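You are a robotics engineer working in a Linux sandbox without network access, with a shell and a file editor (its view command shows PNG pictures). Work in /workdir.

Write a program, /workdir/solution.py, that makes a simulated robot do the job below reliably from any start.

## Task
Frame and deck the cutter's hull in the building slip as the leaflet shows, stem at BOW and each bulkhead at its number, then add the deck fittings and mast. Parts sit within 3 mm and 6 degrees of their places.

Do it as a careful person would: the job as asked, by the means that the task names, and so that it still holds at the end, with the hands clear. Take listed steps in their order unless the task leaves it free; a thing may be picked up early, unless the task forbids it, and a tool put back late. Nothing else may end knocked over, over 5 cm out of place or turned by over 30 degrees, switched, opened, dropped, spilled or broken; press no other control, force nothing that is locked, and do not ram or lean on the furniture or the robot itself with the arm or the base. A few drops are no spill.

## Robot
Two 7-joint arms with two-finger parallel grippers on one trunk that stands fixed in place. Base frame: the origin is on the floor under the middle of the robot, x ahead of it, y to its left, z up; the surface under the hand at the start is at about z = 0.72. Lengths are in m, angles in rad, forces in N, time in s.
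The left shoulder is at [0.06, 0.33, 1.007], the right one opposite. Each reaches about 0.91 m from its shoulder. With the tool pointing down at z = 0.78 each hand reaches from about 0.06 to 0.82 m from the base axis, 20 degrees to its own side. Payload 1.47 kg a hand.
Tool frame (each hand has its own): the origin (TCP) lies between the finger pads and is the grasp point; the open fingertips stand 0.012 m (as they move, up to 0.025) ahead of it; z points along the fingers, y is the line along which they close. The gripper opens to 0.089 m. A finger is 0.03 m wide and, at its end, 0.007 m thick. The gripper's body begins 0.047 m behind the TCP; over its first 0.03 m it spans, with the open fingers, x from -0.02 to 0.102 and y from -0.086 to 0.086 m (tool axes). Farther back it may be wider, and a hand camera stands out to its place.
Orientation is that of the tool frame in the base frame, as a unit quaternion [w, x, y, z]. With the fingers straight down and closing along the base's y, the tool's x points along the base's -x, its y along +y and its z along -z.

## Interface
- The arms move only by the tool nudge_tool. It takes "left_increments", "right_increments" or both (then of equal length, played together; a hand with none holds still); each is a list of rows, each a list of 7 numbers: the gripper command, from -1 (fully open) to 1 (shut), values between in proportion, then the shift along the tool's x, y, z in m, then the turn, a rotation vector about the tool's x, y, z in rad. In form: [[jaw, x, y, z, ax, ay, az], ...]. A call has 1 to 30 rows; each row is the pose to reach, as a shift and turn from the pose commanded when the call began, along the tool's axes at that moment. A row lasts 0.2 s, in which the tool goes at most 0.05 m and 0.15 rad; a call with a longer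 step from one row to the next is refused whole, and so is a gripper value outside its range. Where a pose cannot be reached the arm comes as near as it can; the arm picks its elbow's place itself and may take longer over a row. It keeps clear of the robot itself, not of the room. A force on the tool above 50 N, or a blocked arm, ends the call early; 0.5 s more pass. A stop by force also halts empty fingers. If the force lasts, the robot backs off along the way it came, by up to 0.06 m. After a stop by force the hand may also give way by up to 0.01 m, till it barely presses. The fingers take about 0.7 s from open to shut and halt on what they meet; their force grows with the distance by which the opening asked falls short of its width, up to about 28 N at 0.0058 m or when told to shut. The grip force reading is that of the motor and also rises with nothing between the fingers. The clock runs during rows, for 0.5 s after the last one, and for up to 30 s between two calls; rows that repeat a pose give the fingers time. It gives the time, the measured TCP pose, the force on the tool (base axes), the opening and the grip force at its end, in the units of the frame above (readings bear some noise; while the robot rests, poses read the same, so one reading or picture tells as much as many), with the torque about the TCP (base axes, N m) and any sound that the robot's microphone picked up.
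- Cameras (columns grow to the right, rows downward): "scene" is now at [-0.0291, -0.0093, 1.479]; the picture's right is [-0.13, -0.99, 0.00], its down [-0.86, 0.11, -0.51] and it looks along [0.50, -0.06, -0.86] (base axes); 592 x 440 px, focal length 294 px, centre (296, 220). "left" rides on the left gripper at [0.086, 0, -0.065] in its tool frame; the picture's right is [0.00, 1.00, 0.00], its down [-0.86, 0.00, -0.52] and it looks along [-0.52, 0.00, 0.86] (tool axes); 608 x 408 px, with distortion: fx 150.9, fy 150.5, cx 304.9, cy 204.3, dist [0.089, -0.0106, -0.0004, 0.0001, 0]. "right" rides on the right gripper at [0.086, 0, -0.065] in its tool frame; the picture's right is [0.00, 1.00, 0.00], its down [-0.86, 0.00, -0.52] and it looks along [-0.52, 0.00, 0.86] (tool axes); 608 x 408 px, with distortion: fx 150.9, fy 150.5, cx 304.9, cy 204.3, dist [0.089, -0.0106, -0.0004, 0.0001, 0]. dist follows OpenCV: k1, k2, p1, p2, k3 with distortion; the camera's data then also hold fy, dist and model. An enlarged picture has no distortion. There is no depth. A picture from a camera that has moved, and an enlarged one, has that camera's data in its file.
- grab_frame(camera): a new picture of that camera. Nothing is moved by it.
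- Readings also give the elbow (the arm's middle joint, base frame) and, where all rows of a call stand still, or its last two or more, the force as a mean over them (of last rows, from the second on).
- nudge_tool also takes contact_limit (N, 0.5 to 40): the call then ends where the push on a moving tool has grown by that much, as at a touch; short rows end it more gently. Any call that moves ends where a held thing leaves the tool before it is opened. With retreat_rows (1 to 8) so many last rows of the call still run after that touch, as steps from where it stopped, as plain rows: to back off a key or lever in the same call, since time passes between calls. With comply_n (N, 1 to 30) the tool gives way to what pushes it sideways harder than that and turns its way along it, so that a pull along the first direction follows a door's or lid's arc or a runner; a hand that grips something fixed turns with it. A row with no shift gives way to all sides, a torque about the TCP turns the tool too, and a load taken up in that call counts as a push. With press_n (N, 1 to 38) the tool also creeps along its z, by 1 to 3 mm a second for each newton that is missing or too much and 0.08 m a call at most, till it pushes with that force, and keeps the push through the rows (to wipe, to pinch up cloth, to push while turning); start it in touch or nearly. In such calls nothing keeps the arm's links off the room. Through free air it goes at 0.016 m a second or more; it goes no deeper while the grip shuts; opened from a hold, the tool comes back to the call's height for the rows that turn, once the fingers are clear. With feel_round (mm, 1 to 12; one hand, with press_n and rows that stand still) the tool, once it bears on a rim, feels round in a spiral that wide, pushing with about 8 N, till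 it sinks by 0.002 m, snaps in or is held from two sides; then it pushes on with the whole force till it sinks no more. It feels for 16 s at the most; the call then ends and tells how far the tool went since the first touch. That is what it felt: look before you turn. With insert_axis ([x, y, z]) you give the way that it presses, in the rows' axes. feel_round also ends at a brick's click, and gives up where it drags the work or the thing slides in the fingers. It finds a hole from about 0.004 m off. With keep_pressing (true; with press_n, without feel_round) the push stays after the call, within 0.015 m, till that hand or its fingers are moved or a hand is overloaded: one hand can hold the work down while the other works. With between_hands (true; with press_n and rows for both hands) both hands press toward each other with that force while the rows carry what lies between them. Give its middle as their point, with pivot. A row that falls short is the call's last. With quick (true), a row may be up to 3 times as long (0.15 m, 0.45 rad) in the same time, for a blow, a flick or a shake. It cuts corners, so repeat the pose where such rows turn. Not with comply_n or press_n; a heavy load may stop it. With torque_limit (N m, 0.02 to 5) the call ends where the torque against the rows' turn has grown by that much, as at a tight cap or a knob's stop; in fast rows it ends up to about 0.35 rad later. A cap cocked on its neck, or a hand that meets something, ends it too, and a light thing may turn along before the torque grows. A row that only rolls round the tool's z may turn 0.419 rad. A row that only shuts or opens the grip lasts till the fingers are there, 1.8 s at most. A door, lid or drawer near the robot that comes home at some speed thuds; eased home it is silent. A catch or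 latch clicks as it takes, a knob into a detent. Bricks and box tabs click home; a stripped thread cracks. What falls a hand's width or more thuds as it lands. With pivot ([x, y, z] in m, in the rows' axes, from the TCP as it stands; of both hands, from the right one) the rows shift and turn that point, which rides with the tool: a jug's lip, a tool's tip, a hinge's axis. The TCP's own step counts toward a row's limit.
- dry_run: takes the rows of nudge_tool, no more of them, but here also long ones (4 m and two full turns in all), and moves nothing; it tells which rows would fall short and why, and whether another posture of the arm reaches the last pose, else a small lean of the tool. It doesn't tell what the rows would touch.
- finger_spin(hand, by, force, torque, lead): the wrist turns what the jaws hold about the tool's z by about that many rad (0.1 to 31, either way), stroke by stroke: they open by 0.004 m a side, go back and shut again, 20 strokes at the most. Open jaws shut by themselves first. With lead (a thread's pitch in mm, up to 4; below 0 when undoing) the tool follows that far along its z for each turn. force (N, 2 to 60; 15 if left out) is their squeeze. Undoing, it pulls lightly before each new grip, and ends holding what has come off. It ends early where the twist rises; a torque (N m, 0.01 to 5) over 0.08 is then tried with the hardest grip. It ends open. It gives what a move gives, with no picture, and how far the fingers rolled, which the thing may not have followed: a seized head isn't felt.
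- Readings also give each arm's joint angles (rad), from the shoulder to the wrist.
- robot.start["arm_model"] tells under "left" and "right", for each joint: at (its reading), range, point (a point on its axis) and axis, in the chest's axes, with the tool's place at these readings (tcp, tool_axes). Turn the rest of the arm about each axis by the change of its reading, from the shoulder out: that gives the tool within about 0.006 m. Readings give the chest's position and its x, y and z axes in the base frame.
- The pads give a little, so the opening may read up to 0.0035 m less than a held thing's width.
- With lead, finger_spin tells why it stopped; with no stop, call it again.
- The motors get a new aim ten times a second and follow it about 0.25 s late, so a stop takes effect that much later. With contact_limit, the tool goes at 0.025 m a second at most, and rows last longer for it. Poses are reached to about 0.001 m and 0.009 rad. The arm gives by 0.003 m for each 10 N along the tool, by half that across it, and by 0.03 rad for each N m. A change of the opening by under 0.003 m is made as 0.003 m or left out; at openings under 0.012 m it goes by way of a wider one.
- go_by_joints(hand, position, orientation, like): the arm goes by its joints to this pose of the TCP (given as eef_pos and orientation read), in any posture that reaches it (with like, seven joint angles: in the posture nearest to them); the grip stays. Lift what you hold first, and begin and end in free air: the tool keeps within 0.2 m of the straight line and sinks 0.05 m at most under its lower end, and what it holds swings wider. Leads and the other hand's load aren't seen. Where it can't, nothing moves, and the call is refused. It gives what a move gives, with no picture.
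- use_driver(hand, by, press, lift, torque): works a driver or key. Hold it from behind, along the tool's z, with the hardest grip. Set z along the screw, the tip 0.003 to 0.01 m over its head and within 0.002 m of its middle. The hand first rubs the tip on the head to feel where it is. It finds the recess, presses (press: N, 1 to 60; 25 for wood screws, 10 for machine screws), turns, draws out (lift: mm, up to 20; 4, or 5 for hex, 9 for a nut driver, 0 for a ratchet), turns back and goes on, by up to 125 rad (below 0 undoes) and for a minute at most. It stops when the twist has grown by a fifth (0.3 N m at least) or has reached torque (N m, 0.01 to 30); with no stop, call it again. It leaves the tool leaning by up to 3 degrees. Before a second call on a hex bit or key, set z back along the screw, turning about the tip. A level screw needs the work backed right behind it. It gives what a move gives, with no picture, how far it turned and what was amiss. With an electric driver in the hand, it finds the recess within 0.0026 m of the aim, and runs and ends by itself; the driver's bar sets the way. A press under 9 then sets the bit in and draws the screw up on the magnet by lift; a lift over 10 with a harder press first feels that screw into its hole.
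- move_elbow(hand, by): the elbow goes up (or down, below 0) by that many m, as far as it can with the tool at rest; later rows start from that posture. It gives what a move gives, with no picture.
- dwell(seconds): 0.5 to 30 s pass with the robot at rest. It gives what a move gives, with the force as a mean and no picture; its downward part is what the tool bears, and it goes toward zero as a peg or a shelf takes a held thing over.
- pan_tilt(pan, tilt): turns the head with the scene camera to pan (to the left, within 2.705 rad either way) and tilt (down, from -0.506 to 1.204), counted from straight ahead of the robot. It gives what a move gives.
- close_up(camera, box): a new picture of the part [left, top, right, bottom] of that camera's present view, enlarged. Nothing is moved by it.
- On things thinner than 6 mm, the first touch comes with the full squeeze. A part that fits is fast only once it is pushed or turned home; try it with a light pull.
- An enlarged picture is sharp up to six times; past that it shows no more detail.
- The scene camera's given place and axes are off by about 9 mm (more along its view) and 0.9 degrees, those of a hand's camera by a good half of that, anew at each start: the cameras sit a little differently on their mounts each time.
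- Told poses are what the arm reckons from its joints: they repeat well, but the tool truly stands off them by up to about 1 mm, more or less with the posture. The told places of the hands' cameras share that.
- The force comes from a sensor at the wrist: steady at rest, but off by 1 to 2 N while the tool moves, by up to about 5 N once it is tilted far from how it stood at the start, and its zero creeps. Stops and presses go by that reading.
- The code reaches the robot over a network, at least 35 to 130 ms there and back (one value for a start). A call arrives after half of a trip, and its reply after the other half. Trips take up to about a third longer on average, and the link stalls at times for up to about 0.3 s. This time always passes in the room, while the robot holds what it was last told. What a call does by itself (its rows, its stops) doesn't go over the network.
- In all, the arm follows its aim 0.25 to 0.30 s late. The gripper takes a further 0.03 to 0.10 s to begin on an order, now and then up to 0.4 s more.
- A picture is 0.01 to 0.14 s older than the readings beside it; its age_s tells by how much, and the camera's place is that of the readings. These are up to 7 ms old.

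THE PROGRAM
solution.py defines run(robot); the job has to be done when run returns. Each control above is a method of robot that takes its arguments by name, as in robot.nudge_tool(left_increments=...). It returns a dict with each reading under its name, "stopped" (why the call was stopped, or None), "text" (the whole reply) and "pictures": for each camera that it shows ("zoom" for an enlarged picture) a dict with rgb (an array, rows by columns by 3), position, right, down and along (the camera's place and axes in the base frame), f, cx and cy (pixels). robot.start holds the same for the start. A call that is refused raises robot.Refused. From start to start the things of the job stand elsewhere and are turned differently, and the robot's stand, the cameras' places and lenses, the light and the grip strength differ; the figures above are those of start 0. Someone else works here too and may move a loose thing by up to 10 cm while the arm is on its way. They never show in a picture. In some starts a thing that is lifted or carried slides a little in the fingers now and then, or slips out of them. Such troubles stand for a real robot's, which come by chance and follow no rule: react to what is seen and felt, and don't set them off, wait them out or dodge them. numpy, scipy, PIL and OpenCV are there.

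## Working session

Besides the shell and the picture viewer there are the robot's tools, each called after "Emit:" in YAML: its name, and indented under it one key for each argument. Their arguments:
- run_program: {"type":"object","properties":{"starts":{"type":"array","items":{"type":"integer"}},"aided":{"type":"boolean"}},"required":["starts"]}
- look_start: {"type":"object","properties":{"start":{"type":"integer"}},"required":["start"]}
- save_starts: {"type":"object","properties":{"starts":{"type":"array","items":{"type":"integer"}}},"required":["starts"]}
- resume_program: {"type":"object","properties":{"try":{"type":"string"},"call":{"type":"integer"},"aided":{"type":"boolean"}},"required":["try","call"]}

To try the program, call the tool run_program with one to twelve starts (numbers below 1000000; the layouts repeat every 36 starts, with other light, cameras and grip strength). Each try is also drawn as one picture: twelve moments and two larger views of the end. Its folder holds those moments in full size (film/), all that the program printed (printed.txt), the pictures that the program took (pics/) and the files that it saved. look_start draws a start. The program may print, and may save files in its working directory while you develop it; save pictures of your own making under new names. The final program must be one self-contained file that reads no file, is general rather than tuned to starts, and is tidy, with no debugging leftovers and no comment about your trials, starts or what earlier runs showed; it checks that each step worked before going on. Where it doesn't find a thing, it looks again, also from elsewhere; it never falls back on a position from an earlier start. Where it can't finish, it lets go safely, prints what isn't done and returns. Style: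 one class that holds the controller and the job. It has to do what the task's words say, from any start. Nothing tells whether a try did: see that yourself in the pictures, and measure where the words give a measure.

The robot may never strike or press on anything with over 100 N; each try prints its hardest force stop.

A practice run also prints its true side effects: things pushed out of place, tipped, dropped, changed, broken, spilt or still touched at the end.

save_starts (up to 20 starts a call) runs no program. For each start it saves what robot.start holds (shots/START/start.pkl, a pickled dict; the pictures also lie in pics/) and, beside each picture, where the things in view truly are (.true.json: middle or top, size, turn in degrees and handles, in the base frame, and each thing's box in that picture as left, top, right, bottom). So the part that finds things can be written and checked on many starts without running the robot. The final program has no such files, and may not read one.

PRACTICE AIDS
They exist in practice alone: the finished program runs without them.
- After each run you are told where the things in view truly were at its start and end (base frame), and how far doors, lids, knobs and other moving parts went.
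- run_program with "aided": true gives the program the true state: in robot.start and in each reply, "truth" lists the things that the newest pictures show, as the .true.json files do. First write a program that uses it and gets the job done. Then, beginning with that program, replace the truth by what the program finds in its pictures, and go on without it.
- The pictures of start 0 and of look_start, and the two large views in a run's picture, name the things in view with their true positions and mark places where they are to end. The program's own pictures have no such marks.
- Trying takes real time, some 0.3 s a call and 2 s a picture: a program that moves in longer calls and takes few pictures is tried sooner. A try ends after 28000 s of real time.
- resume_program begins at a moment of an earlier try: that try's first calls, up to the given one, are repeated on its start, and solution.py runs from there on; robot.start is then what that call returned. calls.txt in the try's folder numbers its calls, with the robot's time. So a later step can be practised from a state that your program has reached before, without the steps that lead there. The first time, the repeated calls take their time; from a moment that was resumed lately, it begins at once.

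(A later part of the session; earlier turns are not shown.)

```bash
cd /workdir; cat src/e_job.py src/f_plan.py
```

```text
    def look_down(self, hand, spots, size=0.2):
        """Pictures of the table below a hand's camera at some spots, with their colour maps."""
        views, frame = [], [(a * size, b * size, 0.3) for a in (-0.6, 0.95) for b in (-1, 1)]
        self.open_up(hand)
        for x, y in spots:
            T = pointing_down((x, y, MAT + 0.3), 0)
            with suppress(Setback):
                self.travel(hand, within_reach(hand, T))
            views.append(self.picture(hand, apply(T, frame)))
        self.mat[hand] = mat_tint(views)
        for view in views:
            view.maps = colour_maps(view, self.mat[hand])
        return views

    def look_round(self, hand, spot, azimuths, points):
        """Pictures of some points from above a spot, with the camera toward each of the azimuths."""
        views = []
        self.open_up(hand)
        for azimuth in azimuths:
            with suppress(Setback):
                self.travel(hand, roomy(within_reach(hand, pointing_down(spot, azimuth)), self.cloud()))
            views.append(self.picture(hand, points))
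        return views

    def look_twice(self, hand, T, points):
        """Two pictures from over a tool pose, the first with the wrist turned aside."""
        views = self.look_round(hand, T[:3, 3], [azimuth_of(T) - np.copysign(1.1, wrist_turn(hand, T))], points)
        self.travel(hand, roomy(T, self.cloud()))
        return views + [self.picture(hand, points)]

    def nearest_hand(self, spot):
        return min(SHOULDERS, key=lambda hand: np.linalg.norm(spot - SHOULDERS[hand]) - 0.08 * (hand == self.busy))

    def refit(self, part, views, doubt, guess=None, **more):
        return fit(views, part.shape, part.pose if guess is None else guess, doubt, self.bodies(part), **more)

    # ------------------------------------------------------------ getting ready

    def prepare(self):
        for hand in SHOULDERS:
            self.move(hand, raised(self.aim[hand], CEILING - self.aim[hand][2, 3]))
            self.reset_posture(hand, parking(hand))
            self.parked.add(hand)
        self.find_slip()
        for hand in ("right", "left"):
            self.calibrate(hand)
        self.survey()

    def find_slip(self):
        """Find the slip, and which end of it is the bow: that one stands out farther past the rails."""
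        slip, ends = self.slip, (np.eye(4), shift(0.016) @ turn(z=np.pi))
        for spot in ((0.53, -0.14), (0.42, -0.05), (0.6, -0.25), (0.42, -0.3), (0.6, 0.0)):
            T = scan(self.look_down("right", [spot], 0.33), slip.shape, np.eye(4), MAT + slip.rest, 150000)[0][1]
            view = self.picture("right", apply(T, slip.shape.corners), 0.04)
            for doubt in ((8, 5, 8, 1.2, 0.9, 0.9), (4, 2, 4, 1, 0.5, 0.5)):
                found = best([self.refit(slip, [view], doubt, T @ end) for end in ends])
                T = found.pose
            if found.share > 0.7:
                slip.pose, slip.sure = pose(T[:3, 3]) @ turn(z=yaw_of(T)), True
                return
        raise Setback("the slip was not found")

    def calibrate(self, hand):
        """Find how a hand's camera sits on its mount, from pictures of the slip from all round."""
        slip, views = self.slip, []
        for height, azimuth, lean in ((0.19, -1.7, 0.45), (0.11, -1.7, 0), (0.19, -0.8, -0.15), (0.19, 0, 0.45),
                                      (0.19, 0.8, -0.15), (0.11, 1.7, 0), (0.19, 1.7, 0.45)):
            spot = apply(slip.pose, (0, 0, height))
            self.travel(hand, within_reach(hand, pointing_down(spot, heading(hand, spot) + azimuth) @ turn(y=lean)))
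            views.append(self.picture(hand, apply(slip.pose, slip.shape.corners), 0.02))
        self.move(hand, raised(self.aim[hand], 0.09))
        for doubt in ((8, 8, 8, 1.2, 1.2, 1.2), (3, 3, 3, 0.5, 0.5, 0.5), (1, 1, 1, 0.4, 0.3, 0.3)):
            fits = [self.refit(slip, [view], doubt) for view in views]
            self.correction[hand], slip.pose = solve_mount(views, fits)
            for view in views:
                view.camera = view.tool @ MOUNT @ self.correction[hand]

    def overview(self):
        """Pictures of the whole work area."""
        views = []
        for hand, inner, outer in (("left", 0.1, 0.33), ("right", -0.12, -0.36)):
            spots = [(-0.02, inner), (-0.02, outer), (-0.2, outer), (-0.2, inner)]
            views += self.look_down(hand, self.slip.pose[:2, 3] + spots)
        return views

    def survey(self):
        """Find the parts, the plainest first, each among what the ones before have left."""
        views = self.overview()
        order = ["keel", "deck", "stringer", "mast", "frame", "fitting"]
        parts = sorted(self.parts, key=lambda part: (order.index(part.kind), -len(part.shape.skin)))
        for part in 2 * parts:
            if not part.sure and part.kind != "fitting":
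                self.recognise(part, views)
        for part in parts:
            for guess in [] if part.sure else self.sightings(part, views, attitudes(part)):
                if not part.sure:
                    self.examine(part, guess)
            with suppress(Setback):
                if not part.sure:
                    self.find(part)
                if part.stand and tilt_of(part.pose) < 0.2 and abs(part.pose[2, 3] - MAT - part.rest) < 0.006:
                    part.stood = pose((*part.pose[:2, 3], MAT)) @ turn(z=yaw_of(part.pose))

    def mask(self, views, *without):
        """Take the parts whose places are known out of the colour maps of some views."""
        for view in views:
            for shape, T in self.bodies(*without):
                if not any(T is done for done in view.masked):
                    blank(view, shape, T)
                    view.masked.append(T)

    def mat_area(self):
        """The least and greatest x and y of the slip and of the parts that were found on their stands."""
        points = np.vstack([apply(self.slip.pose, self.slip.shape.corners)]
                           + [apply(part.stood, part.shape.corners) for part in self.parts if part.stood is not None])
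        return points[:, :2].min(0), points[:, :2].max(0)

    def sightings(self, part, views, ways):
        """The likeliest few places at which some views show a part that rests in one of some ways."""
        self.mask(views, part)
        found = []
        for attitude, height in ways:
            for likely, T in scan(views, part.shape, attitude, MAT + height):
                outside = np.linalg.norm(T[:2, 3] - np.clip(T[:2, 3], *self.mat_area())) * (not part.stand)
                found.append((likely - 0.1 * tilt_of(T) - 3 * max(0, outside - 0.06), T))
        return distinct([T for _, T in sorted(found, key=lambda hit: -hit[0])], 0.025)[:6 if part.kind == "mast" else 4]

    def settle_on(self, part, T):
        """Note where a part is. Of the poses that look alike, the one nearest to its last or to the kit's counts."""
        like = part.haunts[-1] if part.haunts else self.slip.pose @ turn(z=0.7)
        part.pose, part.sure = nearest_twin(part, T, like), True

    def recognise(self, part, views):
        """Find a part on its stand in wide views; for a frame, any of those that are still missing."""
        guesses = self.sightings(part, views, attitudes(part)[:1])
        if part.kind != "frame":
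            found = best([self.refit(part, views, (5, 3, 2, 1, 1, 1), T @ way)
                          for T in guesses for way in look_alikes(part)], merit)
            if merit(found) > 0.72:
                self.settle_on(part, found.pose)
            return
        for T in guesses:
            near = [view for view in views if in_picture(view, project(view, T[:3, 3])[0], -40)]
            fits = [(frame, self.refit(frame, near, (2, 7, 0.7, 0.7, 0.7, 1.5), T))
                    for frame in self.kin(part) if not frame.sure]
            for frame, found in sorted(fits, key=lambda pair: -pair[1].share):
                if found.share > 0.62 and beam_match(near, frame.shape, found.pose) > 0.28:
                    self.settle_on(frame, found.pose)
                    break

    def kin(self, part):
        """The parts not yet fitted that could be taken for one."""
        return [other for other in self.parts if other is part or other.kind == part.kind == "frame" and not other.done]

    def look_over(self, points, height):
        """Three pictures of some points and what is near them, from at least a height over them."""
        spot = np.r_[(points.min(0) + points.max(0))[:2] / 2, points[:, 2].max() + height]
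        hand = self.nearest_hand(spot)
        views = self.look_round(hand, spot, heading(hand, spot) + np.array([-1.2, 0, 1.2]), points)
        for view in views:
            view.maps = colour_maps(view, self.mat[hand])
        return views

    def make_out(self, part, views, guesses, middle, reach):
        """Fits of a part that may lie anyhow within a reach of a middle in some views, the best first."""
        others = self.bodies(part)
        guesses = [*guesses, *hunt(views, part.shape, others, guesses, middle[:2], reach)]
        fits = [self.refit(part, views, loosely(part.shape, 4), T @ way) for T in guesses for way in look_alikes(part)]
        for found in fits:
            found.colouring = colouring(views, part.shape, found.pose, others)
        return sorted(fits, key=lambda found: -merit(found) - 0.4 * found.colouring)

    def examine(self, part, guess):
        """Look closely at where a part may be, and note it, or its kin, if it is there."""
        corners = apply(guess, part.shape.corners)
        views = self.look_over(widened(corners, 0.02), max(0.085, 0.5 * np.ptp(corners, axis=0).max()))
        first = self.make_out(part, views, [guess], corners.mean(0), 0.025)[0]
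        owner, found = max(((other, self.refit(other, views, loosely(other.shape, 2), first.pose))
                            for other in self.kin(part)), key=lambda pair: merit(pair[1]) - 0.06 * pair[0].sure)
        if merit(found) > 0.62 and first.colouring > 0.35:
            self.settle_on(owner, found.pose)
            if part.haunts:
                self.review(owner, views)

    def review(self, part, views):
        """A part that has moved may have knocked others: see which are still in place in some views of it."""
        for other in self.parts:
            if other.sure and not other.done and other is not part:
                found = self.refit(other, views, loosely(other.shape, 1.5))
                if found.count > 40:
                    other.sure = found.share > 0.62
                    other.pose = found.pose if other.sure else other.pose

    def find(self, part):
        """Make sure of where a part is, looking ever more widely."""
        if part.pose is not None:
            part.haunts.append(part.pose)
        part.pose = None
        for reach in (0.12, 0.25, None) if part.haunts else (None, None):
            if reach:
                corners = apply(part.haunts[-1], part.shape.corners) * (1, 1, 0) + MAT * UP
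                views, middle = self.look_over(widened(corners, reach), 0.15 + reach / 2), corners.mean(0)
            else:
                views, (low, high) = self.overview(), self.mat_area()
                middle, reach = (low + high) / 2, (high - low) / 2 + 0.08
            fits = self.make_out(part, views, part.haunts[-2:], middle, reach)
            guesses = distinct([found.pose for found in fits if merit(found) > 0.3], 0.03)[:3]
            for guess in guesses + self.sightings(part, views, attitudes(part))[:2]:
                self.examine(part, guess)
                if part.sure:
                    return
        raise Setback(f"the {part.name} was not found")

    def follow_slip(self):
        """See whether the slip has been shifted, and if so, whether the mat and all that is on it have gone along."""
        slip, doubt = self.slip, (7, 7, 0.5, 0.2, 0.2, 1.5)
        members = [slip] + [part for part in self.parts if part.done]
        shape = joined([(member.shape, member.place[:3, 3]) for member in members])
        views = self.look_over(apply(slip.pose, shape.corners), 0.2)
        found = fit(views, shape, slip.pose, doubt)
        if found.share < 0.65:
            found = best([fit(views, shape, shift(x, y) @ slip.pose, doubt)
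                          for x, y in product(np.arange(-0.075, 0.08, 0.025), repeat=2)])
        motion = pose((*found.pose[:2, 3], slip.pose[2, 3])) @ turn(z=yaw_of(found.pose)) @ inv(slip.pose)
        if found.share > 0.65 and sway(shape, to_vector(inv(slip.pose) @ motion @ slip.pose)[:, None]) > 0.002:
            for member in members:
                member.pose = motion @ member.pose
            stayed, went = (sum(merit(self.refit(part, views, loosely(part.shape, 0.7), way @ part.pose))
                                for part in self.parts if part.sure and not part.done) for way in (np.eye(4), motion))
            for part in self.parts if went > stayed else []:
                part.stood = None if part.stood is None else motion @ part.stood
                if part.pose is not None and not part.done:
                    part.pose = motion @ part.pose
        slip.sure = True

    # ------------------------------------------------------------ planning

    def berths(self, part):
        """The poses in which a part may end, reckoned from the part that it goes onto."""
        twins = part.twins if part.kind in ("fitting", "mast") else part.twins[:1]
        return [inv(part.base.place) @ part.place @ twin for twin in twins]

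    def costs(self, part, T, rise, firm=False):
        """What it costs each hand (rows) to have a part at a pose by each of its holds (columns), or its firm ones."""
        corners, cloud = apply(T, part.shape.corners), self.cloud(part)
        floor = np.clip(corners[:, 2].min(), TABLE, MAT)
        near, far = (cloud[np.all((cloud > corners.min(0) - reach) & (cloud < corners.max(0) + reach), 1)]
                     for reach in (0.02, 0.25))
        costs = np.full((2, len(part.holds)), np.inf)
        for k, hold in enumerate(part.holds):
            tool = T @ hold.pose
            lowest = lowest_of_hand(tool, hold.opening)
            usable = hold.firm >= firm and tool[2, 2] < -0.45 and lowest > floor + 0.001
            if usable and room(tool, hold.opening, near) > 0:
                away, free = way_in(tool, hold.opening, far)
                if free and (away is backed_off or not firm):
                    costs[:, k] = [strain(hand, tool, rise) + 500 * (0.004 - free) + 1.5 * (lowest < MAT + 0.0005)
                                   for hand in SHOULDERS]
        return costs

    def routes(self, part):
        """Ways to bring a part to a berth, each as the hands and holds in turn, with the berth.
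        Those in which it changes hands come last."""
        hands, holds, berths = list(SHOULDERS), part.holds, self.berths(part)
        own, tips = np.array([hold.cost for hold in holds]), np.vstack([hold.tips for hold in holds])
        for failed in part.setbacks:
            nearness = np.exp(-cdist(tips, failed.tips).min(1) / 0.008)
            own += nearness.reshape(-1, 2).mean(1) + [hold is failed for hold in holds]
        picks = self.costs(part, part.pose, part.lift) + own + [[0.2 * (hand != self.busy)] for hand in hands]
        puts = np.array([self.costs(part, part.base.pose @ berth, part.entry + 0.01, True) for berth in berths])
        homes, puts = puts.argmin(0), puts.min(0)

        def route(*grips):
            return [(hands[side], holds[k]) for side, k in grips], berths[homes[grips[-1]]]

        def partner(hold, costs):
            others = (k for k, in cheapest(costs) if hold.pose[:3, 2] @ holds[k].pose[:3, 2] < 0.55)
            return next((k for k in islice(others, 40) if go_together(hold, holds[k])), None)

        for grip in cheapest(picks + puts, 12):
            yield route(grip)
        puts, relays = puts + own, []
        for side, k in cheapest(puts)[:120]:
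            first = partner(holds[k], picks[1 - side])
            if first is not None:
                relays.append((picks[1 - side, first] + puts[side, k], (1 - side, first), (side, k)))
        for _, *grips in sorted(relays):
            yield route(*grips)
        relays = []
        for (k,), side in product(cheapest(own)[:200], (0, 1)):
            first, last = partner(holds[k], picks[side]), partner(holds[k], puts[side])
            if first is not None and last is not None:
                cost = picks[side, first] + own[k] + puts[side, last]
                relays.append((cost, (side, first), (1 - side, k), (side, last)))
        for _, *grips in sorted(relays):
            yield route(*grips)

    def plan(self, part):
        """The easiest route for a part whose ends the robot itself reckons to be in reach, if there is one."""
        beyond = []
        for grips, berth in self.routes(part):
            (taker, first), (putter, last) = grips[0], grips[-1]
            ends = [(putter, part.base.pose @ berth @ last.pose), (taker, part.pose @ first.pose)]
            if not any(hand == other and np.all(np.array(gap(T, P)) < (0.02, 0.1))
                       for hand, T in ends for other, P in beyond):
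                for hand, T in ends:
                    self.clear_for(hand)
                    if not self.can_reach(hand, T):
                        beyond.append((hand, T))
                        break
                else:
                    return grips, berth
        return [], None

    def ways_out(self, part):
        """Level shifts that bring a part into the open without running into much, the best first."""
        points = self.cloud(part)
        things, ground = KDTree(points), KDTree(points[:, :2])
        skin, area, ways = apply(part.pose, part.shape.skin[::10]) + 0.003 * UP, self.mat_area(), []
        in_vain = [direction for start, direction in part.drags if gap(start, part.pose)[0] < 0.015]
        for azimuth in np.arange(0, 360, 15) * DEG:
            snags = 0.3 * sum(direction @ turn(z=azimuth)[:3, 0] > 0.8 for direction in in_vain)
            for distance in np.arange(0.01, 0.16, 0.01):
                step = distance * turn(z=azimuth)[:3, 0]
                snags += np.mean(things.query(skin + step, distance_upper_bound=0.002)[0] < 1)
                middle = (skin.mean(0) + step)[:2]
                astray = np.linalg.norm(middle - np.clip(middle, *area))
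                if distance > 0.025:
                    ways.append((snags + 2 * astray + 0.1 * distance - min(ground.query(middle)[0], 0.1), tuple(step)))
        ways = distinct([pose(step) for _, step in sorted(ways)], 0.025)[:10]
        return sorted(ways, key=lambda way: self.costs(part, way @ part.pose, part.lift).min() > 30)

    def presses(self, part, way):
        """The hands and tool poses in which shut fingertips can draw a part by a shift, the easiest first."""
        skin, cloud, presses = apply(part.pose, part.shape.skin), self.cloud(part), []
        cloud = cloud[np.linalg.norm(cloud - skin.mean(0), axis=1) < 0.35]
        for spot in [skin.mean(0), *skin[::len(skin) // 12]]:
            top = skin[np.linalg.norm((skin - spot)[:, :2], axis=1) < 0.008, 2].max(initial=0)
            for hand, azimuth, lean in product(SHOULDERS, range(0, 360, 30), range(-45, 46, 15)):
                T = pointing_down((*spot[:2], top), azimuth * DEG) @ turn(y=lean * DEG)
                T = T @ shift(x=0.012 * np.sign(lean), z=-fingertip(0))
                if top:
                    cost = strain(hand, T) + strain(hand, way @ T) + 60 * np.linalg.norm((spot - skin.mean(0))[:2])
                    presses.append((cost, len(presses), hand, T))
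        for cost, _, hand, T in sorted(presses):
            path = line(hand, T, way @ T, 0.02) + [withdrawn(P, back) for P in (T, way @ T) for back in (0, 0.04, 0.08)]
            if cost < 30 and lowest_of_hand(T, 0) > TABLE and all(room(P, 0, cloud) > 0.002 for P in path):
                yield hand, T

    def meet(self, hand, hold):
        """Bring the load to a pose low over the mat at which a hand can take it over by a hold."""
        self.clear_for(self.load.hand)
        load, cloud = self.load, self.cloud(self.load.part)
        grips = {load.hand: (inv(load.held), load.hold.opening), hand: (hold.pose, hold.opening)}
        left, right = (grips[side][0] for side in SHOULDERS)
        across, down = right[:3, 2] - left[:3, 2], right[:3, 2] + left[:3, 2] + 0.01 * left[:3, 0]
        level = Rotation.align_vectors([(0, 1, 0), -UP], unit(np.array([across, down])), [np.inf, 1])[0]
        level = pose(rotation=level.as_matrix()) @ pose(-(left + right)[:3, 3] / 2)
        spot = pose((self.slip.pose[0, 3] - 0.09, self.slip.pose[1, 3] / 3, MAT + 0.14))
        meetings = [spot @ turn(z=yaw) @ turn(x=tip) @ turn(y=roll * DEG) @ level
                    for yaw in (0, -0.35, 0.35) for tip in (0, -0.3, 0.3) for roll in range(0, 360, 20)]
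        costs = np.array([sum(strain(side, T @ tool) for side, (tool, _) in grips.items()) for T in meetings])
        for k, in cheapest(costs)[:12]:
            T = raised(meetings[k], -0.08)
            while (not self.passes(load.hand, T @ inv(load.held), cloud)
                   or apply(T, load.part.shape.corners)[:, 2].min() < MAT + 0.04
                   or any(room(T @ tool, OPEN, cloud) < 0.02 or lowest_of_hand(T @ tool, opening) < MAT + 0.04
                          for tool, opening in grips.values())):
                T = raised(T, 0.01)
            if self.can_reach(load.hand, T @ inv(load.held)):
                self.travel(load.hand, T @ inv(load.held))
                if self.can_reach(hand, withdrawn(T @ hold.pose, 0.075), T @ hold.pose):
                    return
        raise Setback(f"the hands cannot meet with the {load.part.name}")
```

```bash
cd /workdir; cat src/g_hand.py
```

```text
    # ------------------------------------------------------------ handling

    def around(self, shape, T, tool, reach=0.11):
        """Corners of a part, drawn in to within a reach of a tool pose."""
        return np.clip(apply(T, shape.corners), tool[:3, 3] - reach, tool[:3, 3] + reach)

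    def close_on(self, hand, width):
        """Shut the fingers on something of a width, but not far past it if they miss. Tells whether they have it."""
        for opening in (width - 0.007, 0) if width > 0.02 else (0,):
            self.grip(hand, opening)
            if not max(0.003, width - 0.004) < self.width(hand) < width + 0.003:
                return False
        return True

    def seize(self, part, hand, hold, away, beyond=0.0):
        """Close a hand on a part, coming straight from a pose away from it and going a little beyond
        the hold. Gives the part as the hand's load."""
        pick = part.pose @ hold.pose
        start = away(pick, gap(self.aim[hand], pick)[0])
        self.opening[hand] = hold.opening
        self.move(hand, start, step=0.01)
        self.settle(hand)
        there = self.creep(hand, away(pick, -beyond), 6, 0.004) < 0.003 + beyond
        if not there or not self.close_on(hand, hold.width):
            self.grip(hand, hold.opening)
            self.creep(hand, start, 12, 0.005)
            raise Setback(f"the fingers did not {'close on' if there else 'get to'} the {part.name}")
        slide = to_vector(inv(self.tool(hand)) @ pick) * (1, 0, 1, 0, 1, 0)
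        return SimpleNamespace(part=part, hand=hand, hold=hold, width=self.width(hand), source=self.aim[hand],
                               held=from_vector(slide) @ inv(hold.pose))

    def take(self, part, hand, hold):
        pick = part.pose @ hold.pose
        away = way_in(pick, hold.opening, self.cloud(part))[0]
        views = self.look_twice(hand, away(pick, 0.05), self.around(part.shape, part.pose, pick))
        found = self.refit(part, views, loosely(part.shape, 2))
        part.sure = False
        if found.worst < (0.45 if part.haunts else 0.55):
            raise Setback(f"the {part.name} is not where it was")
        part.pose = found.pose
        part.haunts.append(part.pose)
        part.misses += 1
        self.load = self.seize(part, hand, hold, away, 0.0018)
        part.misses = 0
        self.creep(hand, raised(self.aim[hand], part.lift), 12, 0.005)

    def drag(self, part):
        """Draw a part that cannot be taken where it lies into the open, with the shut fingertips pressed on it."""
        part.misses = 0
        for way in [] if on_stand(part) else self.ways_out(part):
            for hand, T in islice(self.presses(part, way), 3):
                self.clear_for(hand)
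                if self.can_reach(hand, withdrawn(T, 0.08), T, way @ T):
                    self.opening[hand], part.sure, self.slip.sure = 0, False, False
                    part.drags.append((part.pose, unit(way[:3, 3])))
                    self.travel(hand, withdrawn(T, 0.08))
                    self.creep(hand, withdrawn(T, -0.004), 3, 0.004)
                    pressed = raised(self.tool(hand), -0.0015)
                    self.follow(hand, [pressed] * 2)
                    self.creep(hand, way @ pressed, 10, 0.004)
                    part.pose = self.tool(hand) @ inv(pressed) @ part.pose
                    return self.move(hand, withdrawn(self.aim[hand], 0.08), step=0.008)
        raise Setback(f"there is no way to take the {part.name}")

    def hand_over(self, hand, hold):
        """Have a hand take the load over from the other one."""
        load, part = self.load, self.load.part
        self.meet(hand, hold)
        self.open_up(hand)
        self.travel(hand, withdrawn(part.pose @ hold.pose, 0.075), alone=False)
        views = [self.picture(side, self.around(part.shape, part.pose, self.tool(side) @ shift(z=ahead)), 0.015)
                 for side, ahead in ((hand, 0.075), (load.hand, 0))]
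        found = best([self.refit(part, views, (slide, 1, slide, twist, 1.5 * slide, twist), pivot=inv(load.held))
                      for slide, twist in ((1.5, 1.5), (5, 1.5), (3, 5))])
        part.pose, load.held = found.pose, inv(self.tool(load.hand)) @ found.pose
        self.load = self.seize(part, hand, hold, withdrawn)
        lowest = min(apply(part.pose, part.shape.corners)[:, 2].min(), lowest_of_hand(self.aim[hand], hold.opening))
        self.load.source = raised(self.aim[hand], MAT + 0.002 - lowest)
        try:
            self.grip(load.hand, load.hold.opening)
        finally:
            self.move(load.hand, withdrawn(self.aim[load.hand], 0.07), step=0.008)

    def sight_base(self, part, views, guess, doubt=None, pivot=None):
        """Where the part that another goes onto stands in some views, by its own edges and, unless they
        have play, by those of the parts on it. The hull may lean in the slip."""
        base = part.base
        members = [base] + [other for other in self.parts if other.done and other.base is base and part.kind != "frame"]
        shape = joined([(member.shape, (member.place - base.place)[:3, 3]) for member in members])
        if doubt is None:
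            doubt, pivot = loosely(shape, 1) * (1, 1, 1, 0, 1, 1) + (0, 0, 0, 1.2, 0, 0), inv(base.place)
        return fit(views, shape, guess, doubt, self.bodies(*members), pivot)

    def post_lookout(self, hand, T):
        """Bring the other hand to where its camera sees the face of the plate that a hand holds at a pose."""
        other, posts, cloud = OTHER[hand], [], self.cloud()
        target = T[:3, 3] - 0.03 * UP
        for azimuth in np.arange(0, 360, 15) * DEG:
            away = np.array([np.cos(azimuth), np.sin(azimuth), 0])
            facing = abs(away @ T[:3, 1])
            for distance, swing in product((0.36, 0.42, 0.5), (0, -0.5, 0.5)):
                post = pointing_down((0, 0, 0), azimuth + swing) @ turn(y=-25 * DEG)
                post[:3, 3] = target + distance * (0.82 * away + 0.57 * UP) - post[:3, :3] @ MOUNT[:3, 3]
                side = (post[1, 3] - T[1, 3]) * np.sign(SHOULDERS[other][1])
                if facing > 0.3 and side > 0.1 and ease(other, post) > 0.03 and room(post, OPEN, cloud) > 0.018:
                    posts.append((facing - 2 * distance - 0.2 * abs(swing) + min(side, 0.2), len(posts), post))
        for _, _, post in sorted(posts, reverse=True)[:8]:
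            if self.can_reach(other, post):
                self.opening[other] = OPEN
                return self.travel(other, post, alone=False)

    def line_up(self, hand, berth):
        """Hover over a berth, and see where it is and how the part sits in the fingers.
        Gives the tool pose at which the part is home."""
        load, part, origin = self.load, self.load.part, self.load.part.base.pose
        for _ in range(4):
            goal = origin @ berth
            T = goal @ inv(load.held)
            points = np.vstack([self.around(part.shape, P, T) for P in (part.pose, goal)])
            views = [self.picture(hand, points, 0.012)]
            origin = self.sight_base(part, views, origin).pose
            if OTHER[hand] not in self.parked:
                points = np.vstack([apply(P, part.shape.corners) for P in (part.pose, goal)])
                views.append(self.picture(OTHER[hand], np.r_[points, points - 0.04 * UP], 0.015))
                seen = self.sight_base(part, views[1:], origin, (1.5, 1.5, 1.5, 0.2, 0.2, 0.2), berth)
                views[1].camera = origin @ inv(seen.pose) @ views[1].camera
            guess = views[0].tool @ load.held
            found = best([self.refit(part, views, (slide, 0.3, slide, 0.7, 1.5 * slide, 1), guess, pivot=inv(load.held))
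                          for slide in (1, 5)])
            load.held, part.pose = inv(views[0].tool) @ found.pose, found.pose
            T = origin @ berth @ inv(load.held)
            hover = raised(T, part.entry + 0.005)
            distance, angle = gap(hover, self.aim[hand])
            self.move(hand, raised(hover, max(0, self.aim[hand][2, 3] - hover[2, 3])), hover, step=0.01)
            self.settle(hand)
            if distance < 0.004 and angle < 2 * DEG:
                break
        return T

    def lower(self, hand, T, caught):
        """Feel a part down to a tool pose. Where it meets something, it gives way to a push from the side,
        or else tries a little to each side. Tells whether the part is down, or caught in its berth."""
        rest, lowest = self.force(hand), np.inf
        offset = np.zeros(3)
        for _ in range(30):
            left = self.creep(hand, raised(pose(offset) @ T, 0.0007), 4)
            push = (self.force(hand) - rest) * (1, 1, 0)
            pushed = np.linalg.norm(push) > 1.2 and np.linalg.norm(offset) < 0.003
            if left < 0.002 or lowest - 0.001 < left < caught and not pushed:
                return True
            if pushed:
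                offset = offset + push / SIDE_STIFFNESS + 0.0002 * unit(push)
            if left < lowest - 0.001:
                lowest, centre, steps = left, offset, dithers()
            if not pushed and left > caught:
                step = next(steps, None)
                if step is None:
                    break
                offset = centre + self.slip.pose[:3, :3] @ step
            self.move(hand, raised(self.aim[hand], 0.002), raised(pose(offset) @ T, left + 0.003), step=0.002)
        return left < caught

    def put(self, hand, berth):
        part = self.load.part
        T = part.base.pose @ berth @ inv(self.load.held)
        self.travel(hand, raised(T, part.entry + 0.005 + sag(self.load)))
        self.post_lookout(hand, raised(T, part.entry))
        for _ in range(3):
            T = self.line_up(hand, berth)
            if self.lower(hand, T, part.caught):
                return self.release()
            self.move(hand, raised(self.aim[hand], part.entry + 0.005 - (self.aim[hand] - T)[2, 3]), step=0.005)
        raise Setback(f"the {part.name} does not go in")

    def release(self):
        load, self.load = self.load, None
        self.grip(load.hand, load.hold.opening)
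        away = way_in(self.aim[load.hand], load.hold.opening, self.cloud(load.part))[0]
        self.move(load.hand, away(self.aim[load.hand], 0.05), step=0.008)

    def set_down(self):
        """Put the load back, or on the mat below where it changed hands."""
        hand, source = self.load.hand, self.load.source
        self.travel(hand, self.clear_over(hand, raised(source, self.load.part.lift)))
        self.creep(hand, source, 5, 0.004)
        self.release()

    def check(self, part, hand, berth):
        """See whether a part that was let go sits in its berth."""
        goal = part.base.pose @ berth
        over = raised(self.aim[hand], 0.2 * np.ptp(part.shape.corners[:, 0]))
        views = self.look_twice(hand, over, self.around(part.shape, goal, self.aim[hand], 0.2))
        seen = self.sight_base(part, views, part.base.pose).pose @ berth
        found = self.refit(part, views, loosely(part.shape, 1.5), seen)
        miss = to_vector(inv(seen) @ found.pose)
        miss[2] = max(miss[2], 0)
        part.sure = found.worst > 0.5
        part.done = part.sure and np.linalg.norm(miss[:3]) < 0.0024 and np.linalg.norm(miss[3:]) < 3.5 * DEG
        part.pose = goal if part.done else found.pose

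    def true_up(self):
        """See whether the hull stands upright in the slip; if it leans, right it by the stem head."""
        keel, deck = self.parts[0], self.parts[-1].base
        hand, hold = min(product(SHOULDERS, stem_holds()), key=lambda grip: strain(grip[0], keel.pose @ grip[1].pose))
        pick = keel.pose @ hold.pose
        for _ in range(4):
            views = self.look_twice(hand, raised(pick, 0.12), self.around(self.slip.shape, self.slip.pose, pick, 0.15))
            slip = self.refit(self.slip, views, loosely(self.slip.shape, 1)).pose
            found = self.refit(deck, views, (1, 2, 1, 1.2, 0.3, 0.3), slip @ deck.place)
            if abs((inv(slip) @ found.pose)[1, 3]) < 0.0015:
                return
            self.opening[hand] = hold.opening
            self.move(hand, raised(pick, 0.04), step=0.01)
            if self.creep(hand, pick, 6, 0.004) < 0.003:
                self.grip(hand, 0)
                self.grip(hand, hold.opening)
            self.move(hand, raised(pick, 0.04), step=0.008)
        raise Setback("the hull leans in the slip")

    # ------------------------------------------------------------ the job

    def take_stock(self, part):
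        """Make sure of where a part is, and of all else that may have moved."""
        if not self.slip.sure:
            self.follow_slip()
        for other in 2 * self.parts:
            if not other.sure and other.pose is not None:
                with suppress(Setback):
                    self.find(other)
        if not part.sure:
            self.find(part)

    def install(self, part):
        """Make one try at fitting a part."""
        grips = []
        try:
            if self.load:
                self.set_down()
            self.take_stock(part)
            for hand in SHOULDERS:
                if hand != self.busy or self.wound_up(hand):
                    self.park(hand)
            grips, berth = ([], None) if part.misses > 2 and not on_stand(part) else self.plan(part)
            if not grips:
                return self.drag(part)
            self.take(part, *grips[0])
            for hand, hold in grips[1:]:
                self.hand_over(hand, hold)
            self.put(grips[-1][0], berth)
            self.check(part, grips[-1][0], berth)
        except (Setback, self.robot.Refused) as setback:
            print(f"Setback: {setback}.")
            self.busy = None
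        self.slip.sure &= part.done
        part.setbacks += [hold for _, hold in grips]

    def complete(self, step):
        """Fit the parts of one step of the leaflet. One that fails twice running waits for the others."""
        for part in 6 * step:
            for _ in range(2):
                if not part.done:
                    self.install(part)
        if not all(part.done for part in step):
            raise Setback("a part could not be fitted")

    def stand_clear(self):
        """Put down what is held, and take both hands away."""
        for _ in range(3):
            with suppress(Setback, self.robot.Refused):
                if self.load:
                    self.set_down()
                for hand in SHOULDERS:
                    self.park(hand)

    def build(self):
        try:
            self.prepare()
            for step in self.steps:
                self.complete(step)
            self.true_up()
            print("The hull is framed, decked and fitted out.")
        except (Setback, self.robot.Refused) as setback:
            print(f"Stopped: {setback}. Not fitted: {[part.name for part in self.parts if not part.done]}")
        finally:
            self.stand_clear()


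def run(robot):
    Shipwright(robot).build()
```

```bash
cd /workdir; cat src/d_arm.py; sed -n 115,212p src/b_kit.py
```

```text
# ---------------------------------------------------------------- the controller

class Setback(Exception):
    """A step did not work."""


class Shipwright:
    """Drives the robot and builds the hull."""

    def __init__(self, robot):
        self.robot = robot
        self.state = robot.start
        self.aim = {hand: self.tool(hand) for hand in SHOULDERS}
        self.opening = {hand: OPEN for hand in SHOULDERS}
        self.correction = {hand: np.eye(4) for hand in SHOULDERS}
        self.lens = {hand: robot.grab_frame(camera=hand)["pictures"][hand] for hand in SHOULDERS}
        self.mat = {}
        self.parked = set()
        self.busy = None
        self.load = None
        self.slip = new_part("slip", slip_model(), (0, 0, 0), None, [], rest=16)
        self.steps = leaflet(self.slip)
        self.parts = [part for step in self.steps for part in step]

    # ------------------------------------------------------------ moving

    def tool(self, hand):
        w, x, y, z = self.state[hand + "_orientation"]
        return pose(self.state[hand + "_eef_pos"], Rotation.from_quat([x, y, z, w]).as_matrix())

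    def width(self, hand):
        return self.state[hand + "_gripper_width"]

    def force(self, hand):
        return np.array(self.state[hand + "_contact_force"])

    def follow(self, hand, path, **options):
        """Take a tool through poses, a row each. Tells whether it got to the last one."""
        jaw = float(np.clip(1 - 2 * self.opening[hand] / OPEN, -1, 1))
        for first in range(0, len(path), 28):
            part = path[first:first + 28]
            rows = [[jaw, *row] for row in increments(self.aim[hand], part)]
            for rows, more in ((rows, options), ([[jaw, 0, 0, 0, 0, 0, 0]] * 4, {})):
                self.state = self.robot.nudge_tool(**{hand + "_increments": rows}, **more)
                distance, angle = gap(self.tool(hand), part[-1])
                there = not self.state["stopped"] and distance < 0.008 and angle < 0.06
                if there or self.state["stopped"]:
                    break
            self.aim[hand] = part[-1] if there else self.tool(hand)
            self.watch_load()
            if not there:
                return False
        return True

    def watch_load(self):
        """Keep track of the part in the hand."""
        if self.load:
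            load, width = self.load, self.width(self.load.hand)
            load.part.pose = self.tool(load.hand) @ load.held
            if width < 0.002:
                self.load = None
                raise Setback(f"the {load.part.name} slipped from the fingers")
            if abs(width - load.width) > 0.003:
                load.width = width
                raise Setback(f"the {load.part.name} turned in the fingers")

    def move(self, hand, *goals, step=0.04, **options):
        path = [self.aim[hand]]
        for goal in goals:
            path += line(hand, path[-1], goal, step)
        return self.follow(hand, path[1:], **options)

    def settle(self, hand):
        """Let a tool in free air come to rest, and trim it onto its aim."""
        goal = self.aim[hand]
        for _ in range(3):
            self.follow(hand, [goal] * 2)
            miss = to_vector(inv(goal) @ self.tool(hand))
            if np.linalg.norm(miss[:3]) < 0.0008 and np.linalg.norm(miss[3:]) < 0.006:
                self.aim[hand] = goal @ from_vector(miss / 3)
                break
            self.aim[hand] = goal @ from_vector(miss * 0.8)

    def grip(self, hand, opening):
        self.opening[hand] = opening
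        self.follow(hand, [self.aim[hand]] * 2)

    def open_up(self, hand):
        """Have the fingers open wide, after rising to where there is room for that."""
        if self.opening[hand] != OPEN:
            T = roomy(self.aim[hand], self.cloud())
            if T is not self.aim[hand]:
                self.move(hand, T, step=0.01)
            self.opening[hand] = OPEN

    def reset_posture(self, hand, goal):
        """Go by the joints to a pose, into the posture with the elbow up."""
        mirror = 1 if hand == "right" else -1
        roll, bend, twist = wrist_angles(hand, goal)
        like = [mirror * heading(hand, goal[:3, 3]), 0.0, 0.0, 2.2, mirror * roll, bend, -mirror * twist]
        x, y, z, w = Rotation.from_matrix(goal[:3, :3]).as_quat()
        try:
            self.state = self.robot.go_by_joints(hand=hand, position=goal[:3, 3].tolist(),
                                                 orientation=[w, x, y, z], like=list(map(float, like)))
        except self.robot.Refused:
            return
        self.aim[hand] = goal if gap(goal, self.tool(hand))[0] < 0.008 else self.tool(hand)

    def wound_up(self, hand):
        """Whether the upper arm has twisted far from its usual posture."""
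        return abs(self.state[hand + "_joint angles"][2]) > 1.4

    def cloud(self, *without):
        """Points on all the things whose places are known, on the stands, and on the leaflet behind the slip."""
        if self.slip.pose is None:
            return np.zeros((1, 3))
        things = [apply(T, shape.skin[::3]) for shape, T in self.bodies(*without)]
        stands = [apply(part.stood, block) for part in self.parts if part.stood is not None for block in part.stand]
        return np.vstack([*things, *stands, apply(self.slip.pose, EASEL)])

    def bodies(self, *without):
        return [(part.shape, part.pose) for part in [self.slip, *self.parts]
                if part.pose is not None and not any(part is other for other in without)]

    def park(self, hand):
        if hand not in self.parked:
            self.travel(hand, parking(hand), alone=False)
            if self.wound_up(hand):
                self.reset_posture(hand, parking(hand))
            self.parked.add(hand)

    def can_reach(self, hand, *goals):
        """Whether the robot itself reckons that a hand gets down to a pose, and on to some more."""
        path = [*line(hand, self.aim[hand], within_reach(hand, raised(goals[0], 0.1)), 0.1, 0.4),
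                raised(goals[0], 0.04), *goals]
        rows = [[0.0, *row] for row in increments(self.aim[hand], path)]
        return "every row is in reach" in self.robot.dry_run(**{hand + "_increments": rows})["text"]

    def clear_for(self, hand):
        """Have the other hand make way for one."""
        self.park(OTHER[hand])
        self.busy = hand

    def travel(self, hand, goal, alone=True):
        """Take a hand to a pose over whatever stands between; to be alone, it has the other one make way."""
        if alone:
            self.clear_for(hand)
        self.parked.discard(hand)
        cloud = self.cloud(*([self.load.part] if self.load and self.load.hand == hand else []))
        for attempt in range(3):
            ends = (self.aim[hand], goal)
            for height in np.arange(max(T[2, 3] for T in ends), CEILING + 0.1, 0.015):
                over = [within_reach(hand, raised(T, height - T[2, 3])) if height > T[2, 3] + 0.03
                        else raised(T, height - T[2, 3]) for T in ends]
                if all(self.passes(hand, T, cloud) for T in line(hand, *over, step=0.025)):
                    break
            path = [*line(hand, ends[0], over[0]), *line(hand, *over), *line(hand, over[1], goal, step=0.015)]
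            if self.follow(hand, path):
                return self.settle(hand)
            if attempt < 2:
                self.untangle(hand, goal if attempt == 0 else parking(hand))
        raise Setback(f"the {hand} hand cannot get where it should")

    def untangle(self, hand, goal):
        """Raise an arm that has got stuck, and bring it anew to high over a pose."""
        here, there = (within_reach(hand, raised(T, CEILING - T[2, 3])) for T in (self.aim[hand], goal))
        self.move(hand, raised(self.aim[hand], 0.05), here)
        self.reset_posture(hand, there)

    def passes(self, hand, T, cloud):
        """Whether a hand at a pose is well clear of a cloud, with its load, which may have sagged."""
        if room(T, self.opening[hand], cloud) < 0.01:
            return False
        if not self.load or self.load.hand != hand:
            return True
        corners = apply(T @ self.load.held, self.load.part.shape.corners)
        low, high = corners.min(0) - (0.02, 0.02, 0.01 + sag(self.load)), corners.max(0) + (0.02, 0.02, 1)
        return not np.all((cloud > low) & (cloud < high), 1).any()

    def clear_over(self, hand, T):
        """The lowest pose over a tool pose at which a hand and its load are well clear of everything."""
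        cloud = self.cloud(self.load.part)
        while not self.passes(hand, T, cloud):
            T = raised(T, 0.01)
        return T

    def creep(self, hand, goal, limit, step=0.002):
        """Go slowly to a pose until a touch. Gives the distance that is left."""
        self.move(hand, goal, step=step, contact_limit=limit)
        return gap(self.tool(hand), goal)[0]

    # ------------------------------------------------------------ looking

    def picture(self, hand, points, margin=0.006):
        """An enlarged picture of a hand's camera that takes in some points."""
        lens = self.lens[hand]
        local = apply(inv(self.tool(hand) @ MOUNT @ self.correction[hand]), points)
        local = local[local[:, 2] > 0.02] if local[:, 2].max() > 0.02 else UP[None]
        flat = local[:, :2] / local[:, 2:]
        flat = np.clip(np.r_[flat - margin / local[:, 2:], flat + margin / local[:, 2:]], (-1.7, -1.2), (1.7, 1.2))
        low, high = flat.min(0), flat.max(0)
        middle, half = (low + high) / 2, np.maximum((high - low) / 2, (0.3, 0.2))
        half = max(half / (1, 0.67)) * np.array([1, 0.67])
        middle = np.clip(middle, np.minimum(half - (1.7, 1.2), 0), np.maximum((1.7, 1.2) - half, 0))
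        rim = middle + half * np.array([(-1, 0), (1, 0), (0, -1), (0, 1)])
        square = np.sum(rim ** 2, 1, keepdims=True)
        pixels = rim * (1 + lens["dist"][0] * square + lens["dist"][1] * square ** 2) * lens["f"]
        pixels = np.clip(pixels + (lens["cx"], lens["cy"]), 0, lens["rgb"].shape[1::-1])
        window = [int(round(value)) for value in (*pixels.min(0), *pixels.max(0))]
        zoom = self.robot.close_up(camera=hand, box=window)["pictures"]["zoom"]
        view = make_view(zoom, self.tool(hand), self.correction[hand])
        view.fingers = [(hand_model(self.width(each)), self.tool(each)) for each in SHOULDERS]
        return view
                  prism("z", circle(0, 0, 4.12), 88, 136.3, "yellow", edges=["side"], flare=1.22),
                  prism("z", circle(0, 0, 4.12), 136.3, 157.5)])


# ---------------------------------------------------------------- the robot's build

SHOULDERS = {"left": np.array([0.06, 0.33, 1.007]), "right": np.array([0.06, -0.33, 1.007])}
OTHER = {"left": "right", "right": "left"}
OPEN = 0.0887
CEILING = 1.06
SIDE_STIFFNESS = 6000
MOUNT = pose((0.086, 0, -0.065), Rotation.from_matrix([[0, -0.8564, -0.5163], [1, 0, 0],
                                                       [0, -0.5163, 0.8564]]).as_matrix())


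def fingertip(opening):
    """How far the fingertips stand ahead of the TCP: they swing on 55 mm links."""
    return np.sqrt(0.055 ** 2 - (0.0355 - (OPEN - opening) / 2) ** 2) - 0.030


@cache
def hand_boxes(opening):
    """A hand as boxes in its tool frame, each a low and a high corner: a finger from its tip on,
    the body, the wrist, the camera, and the other finger."""
    inner, tip = opening / 2 / MM, fingertip(opening) / MM
    finger = np.array([((-half, inner, tip - end), (half, inner + thickness, tip - start))
                       for half, thickness, start, end in ((15.5, 7, 0, 42), (9, 14, 10, 25), (9, 20, 25, 40),
                                                           (15, 30, 40, 57), (15, 53, 57, 100))])
    trunk = [((-27, -53, -80), (27, 53, -45)), ((-58, -55, -270), (45, 55, -80)), ((35, -16, -125), (109, 16, -62))]
    return np.r_[finger, trunk, np.sort(finger * (1, -1, 1), axis=1)] * MM


@cache
def hand_points(opening, count=5):
    steps = np.array(list(product(np.linspace(0, 1, count), repeat=3)))
    return np.vstack([low + steps * (high - low) for low, high in hand_boxes(opening)])


def hand_model(opening):
    """What of a hand may hide something from a camera."""
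    boxes = np.delete(hand_boxes(opening + 0.002), 7, 0) / MM + np.array([[-1], [1]]) * (1.5, 0.9, 1.5)
    return SimpleNamespace(solids=[box(*corners.T.ravel()) for corners in boxes])


def pointing_down(position, azimuth):
    """The tool pose with the fingers straight down and the hand's camera toward an azimuth."""
    return pose(position) @ turn(z=azimuth) @ turn(x=np.pi)


def azimuth_of(T):
    return np.arctan2(T[1, 0] + T[0, 1], T[0, 0] - T[1, 1])


def wrap(angle):
    return (angle + np.pi) % (2 * np.pi) - np.pi


def heading(hand, position):
    return np.arctan2(*(position - SHOULDERS[hand])[1::-1])


def wrist_angles(hand, T):
    """About how far the last three joints are from straight at a tool pose, with the elbow up."""
    forearm = unit(apply(T, (0, 0, -0.247)) - SHOULDERS[hand] - 0.3 * UP)
    x, y, z = forearm @ T[:3, :3]
    sideways = forearm[0] * T[1, 2] - forearm[1] * T[0, 2]
    return np.arctan2(sideways, z * forearm[2] - T[2, 2]), np.arctan2(np.hypot(x, y), z), np.arctan2(y, x)


def wrist_turn(hand, T):
    return wrist_angles(hand, T)[2]


def stretch(hand, T):
    """The distance from shoulder to wrist at a tool pose."""
    shoulder = apply(inv(T), SHOULDERS[hand])
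    return np.hypot(np.hypot(*shoulder[:2]) - 0.076, shoulder[2] + 0.247)


def crossing(hand, T):
    """How much too near to the trunk a tool pose is for an arm that reaches across to it."""
    ahead, aside = (T[:3, 3] - SHOULDERS[hand])[:2]
    return max(0.0, -0.5 * aside * np.sign(SHOULDERS[hand][1]) - ahead)


def ease(hand, T):
    """The room (m) that an arm has left to its limits at a tool pose; below 0 it cannot get there."""
    span = stretch(hand, T)
    roll, bend, twist = np.abs(wrist_angles(hand, T))
    return min(0.645 - span, span - 0.11, 0.15 * min(2.3 - roll, bend - 0.15, 2.2 - bend, 2.85 - twist))


def strain(hand, T, rise=0.0):
    """What it costs an arm to hold its tool at a pose and up to a height over it."""
    lean = np.pi - tilt_of(T)
    slack = min(ease(hand, T), ease(hand, raised(T, rise)))
    if slack < 0:
        return np.inf
```

```bash
cd /workdir; ls runs/028_start53/state*.pkl | head -3; export OMP_NUM_THREADS=1; (timeout 550 python3 dev/mock.py $(ls runs/028_start53/state*.pkl | head -1) > /tmp/mock53.txt 2>&1 &); timeout 550 python3 dev/mock.py $(ls runs/029_start16/state*.pkl | head -1) > /tmp/mock16.txt 2>&1; sleep 5; cat /tmp/mock53.txt | cut -c1-200; echo; grep -c . /tmp/mock16.txt; grep -E "NOT DONE|Setback|unknown|Error|tight" /tmp/mock16.txt | head -40
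```

```text
runs/028_start53/state0139.pkl
runs/028_start53/state0179.pkl
runs/028_start53/state0220.pkl
{'keel': 58, 'bulkhead 1': 2304, 'bulkhead 2': 1612, 'bulkhead 3': 1730, 'bulkhead 4': 2022, 'bulkhead 5': 2192, 'bulkhead 6': 1776, 'bulkhead 7': 1582, 'bulkhead 8': 1360, 'bulkhead 9': 1954, 'transo
== keel tilt 0
  PLAN left [10 0 67 | 180 0 0] leans 0 0 cpu 0.4
== bulkhead 1 tilt 0
  PLAN left [-0 -26 5 | 127 127 0] leans 0 0 cpu 4.3
== bulkhead 2 tilt 1
  PLAN left [-0 26 5 | 127 127 0] leans 1 0 cpu 2.3
== bulkhead 3 tilt 1
  PLAN left [-0 -31 5 | 127 127 0] leans 1 0 cpu 1.7
== bulkhead 4 tilt 1
  PLAN left [-0 31 5 | 127 127 0] leans 1 0 cpu 2.3
== bulkhead 5 tilt 0
  PLAN left [-0 26 5 | 127 127 0] leans 0 0 cpu 2.2
== bulkhead 6 tilt 0
  PLAN left [-0 -26 5 | 127 127 0] leans 0 0 cpu 1.9
== bulkhead 7 tilt 0
  PLAN left [-0 26 5 | 127 127 0] leans 0 0 cpu 1.7
== bulkhead 8 tilt 0
  PLAN left [-0 26 5 | 127 127 0] leans 0 0 cpu 1.6
== bulkhead 9 tilt 1
  PLAN left [-0 26 5 | 127 127 0] leans 1 0 cpu 1.8
== transom tilt 1
  PLAN left [-0 26 5 | 127 127 0] leans 1 0 cpu 3.2
     tight put/release left env 1.5
== port stringer tilt 1
  PLAN left [20 0 19 | 180 0 0] leans 1 0 cpu 2.6
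     tight put/lower left env 1.0
     tight put/release left env 1.0
== starboard stringer tilt 1
  PLAN left [-132 0 19 | 180 0 0] leans 1 0 cpu 6.2
     tight put/lower left env 1.0
     tight put/release left env 1.0
== aft deck tilt 1
  PLAN right [30 33 20 | 0 180 0] leans 1 0 cpu 0.3
     tight put/lower right env -0.1
     tight put/release right env 0.5
== fore deck tilt 2
  PLAN right [-68 38 20 | 180 0 0] leans 2 0 cpu 0.1
     tight put/lower right env -0.1
     tight put/release right env 0.8
== windlass tilt 0
  PLAN right [-0 -0 27 | 0 180 0] leans 0 0 cpu 3.4
== grating tilt 0
  PLAN right [-0 -0 26 | 0 180 0] leans 0 0 cpu 6.1
     tight put/lower right env 1.9
== skylight tilt 0
  PLAN left [0 0 28 | 180 0 0] leans 0 0 cpu 6.4
     tight put/lower left env 1.9
== companion tilt 1
  PLAN left [0 0 31 | 180 0 0] leans 1 0 cpu 11.1
== mast tilt 0
  PLAN right [-0 0 163 | 166 69 0] leans 0 0 cpu 4.7
548 1072.5999999999965

53
     tight put/release left env 1.5
     tight put/lower right env 1.0
     tight put/release right env 1.0
     tight put/lower right env 1.0
     tight put/release right env 1.0
     tight put/lower right env -0.1
     tight put/release right env 0.5
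     tight put/lower right env -0.1
     tight put/release right env 0.8
     tight take/seize/seize right floor 2.3
     tight take/seize/seize right floor 2.1
```

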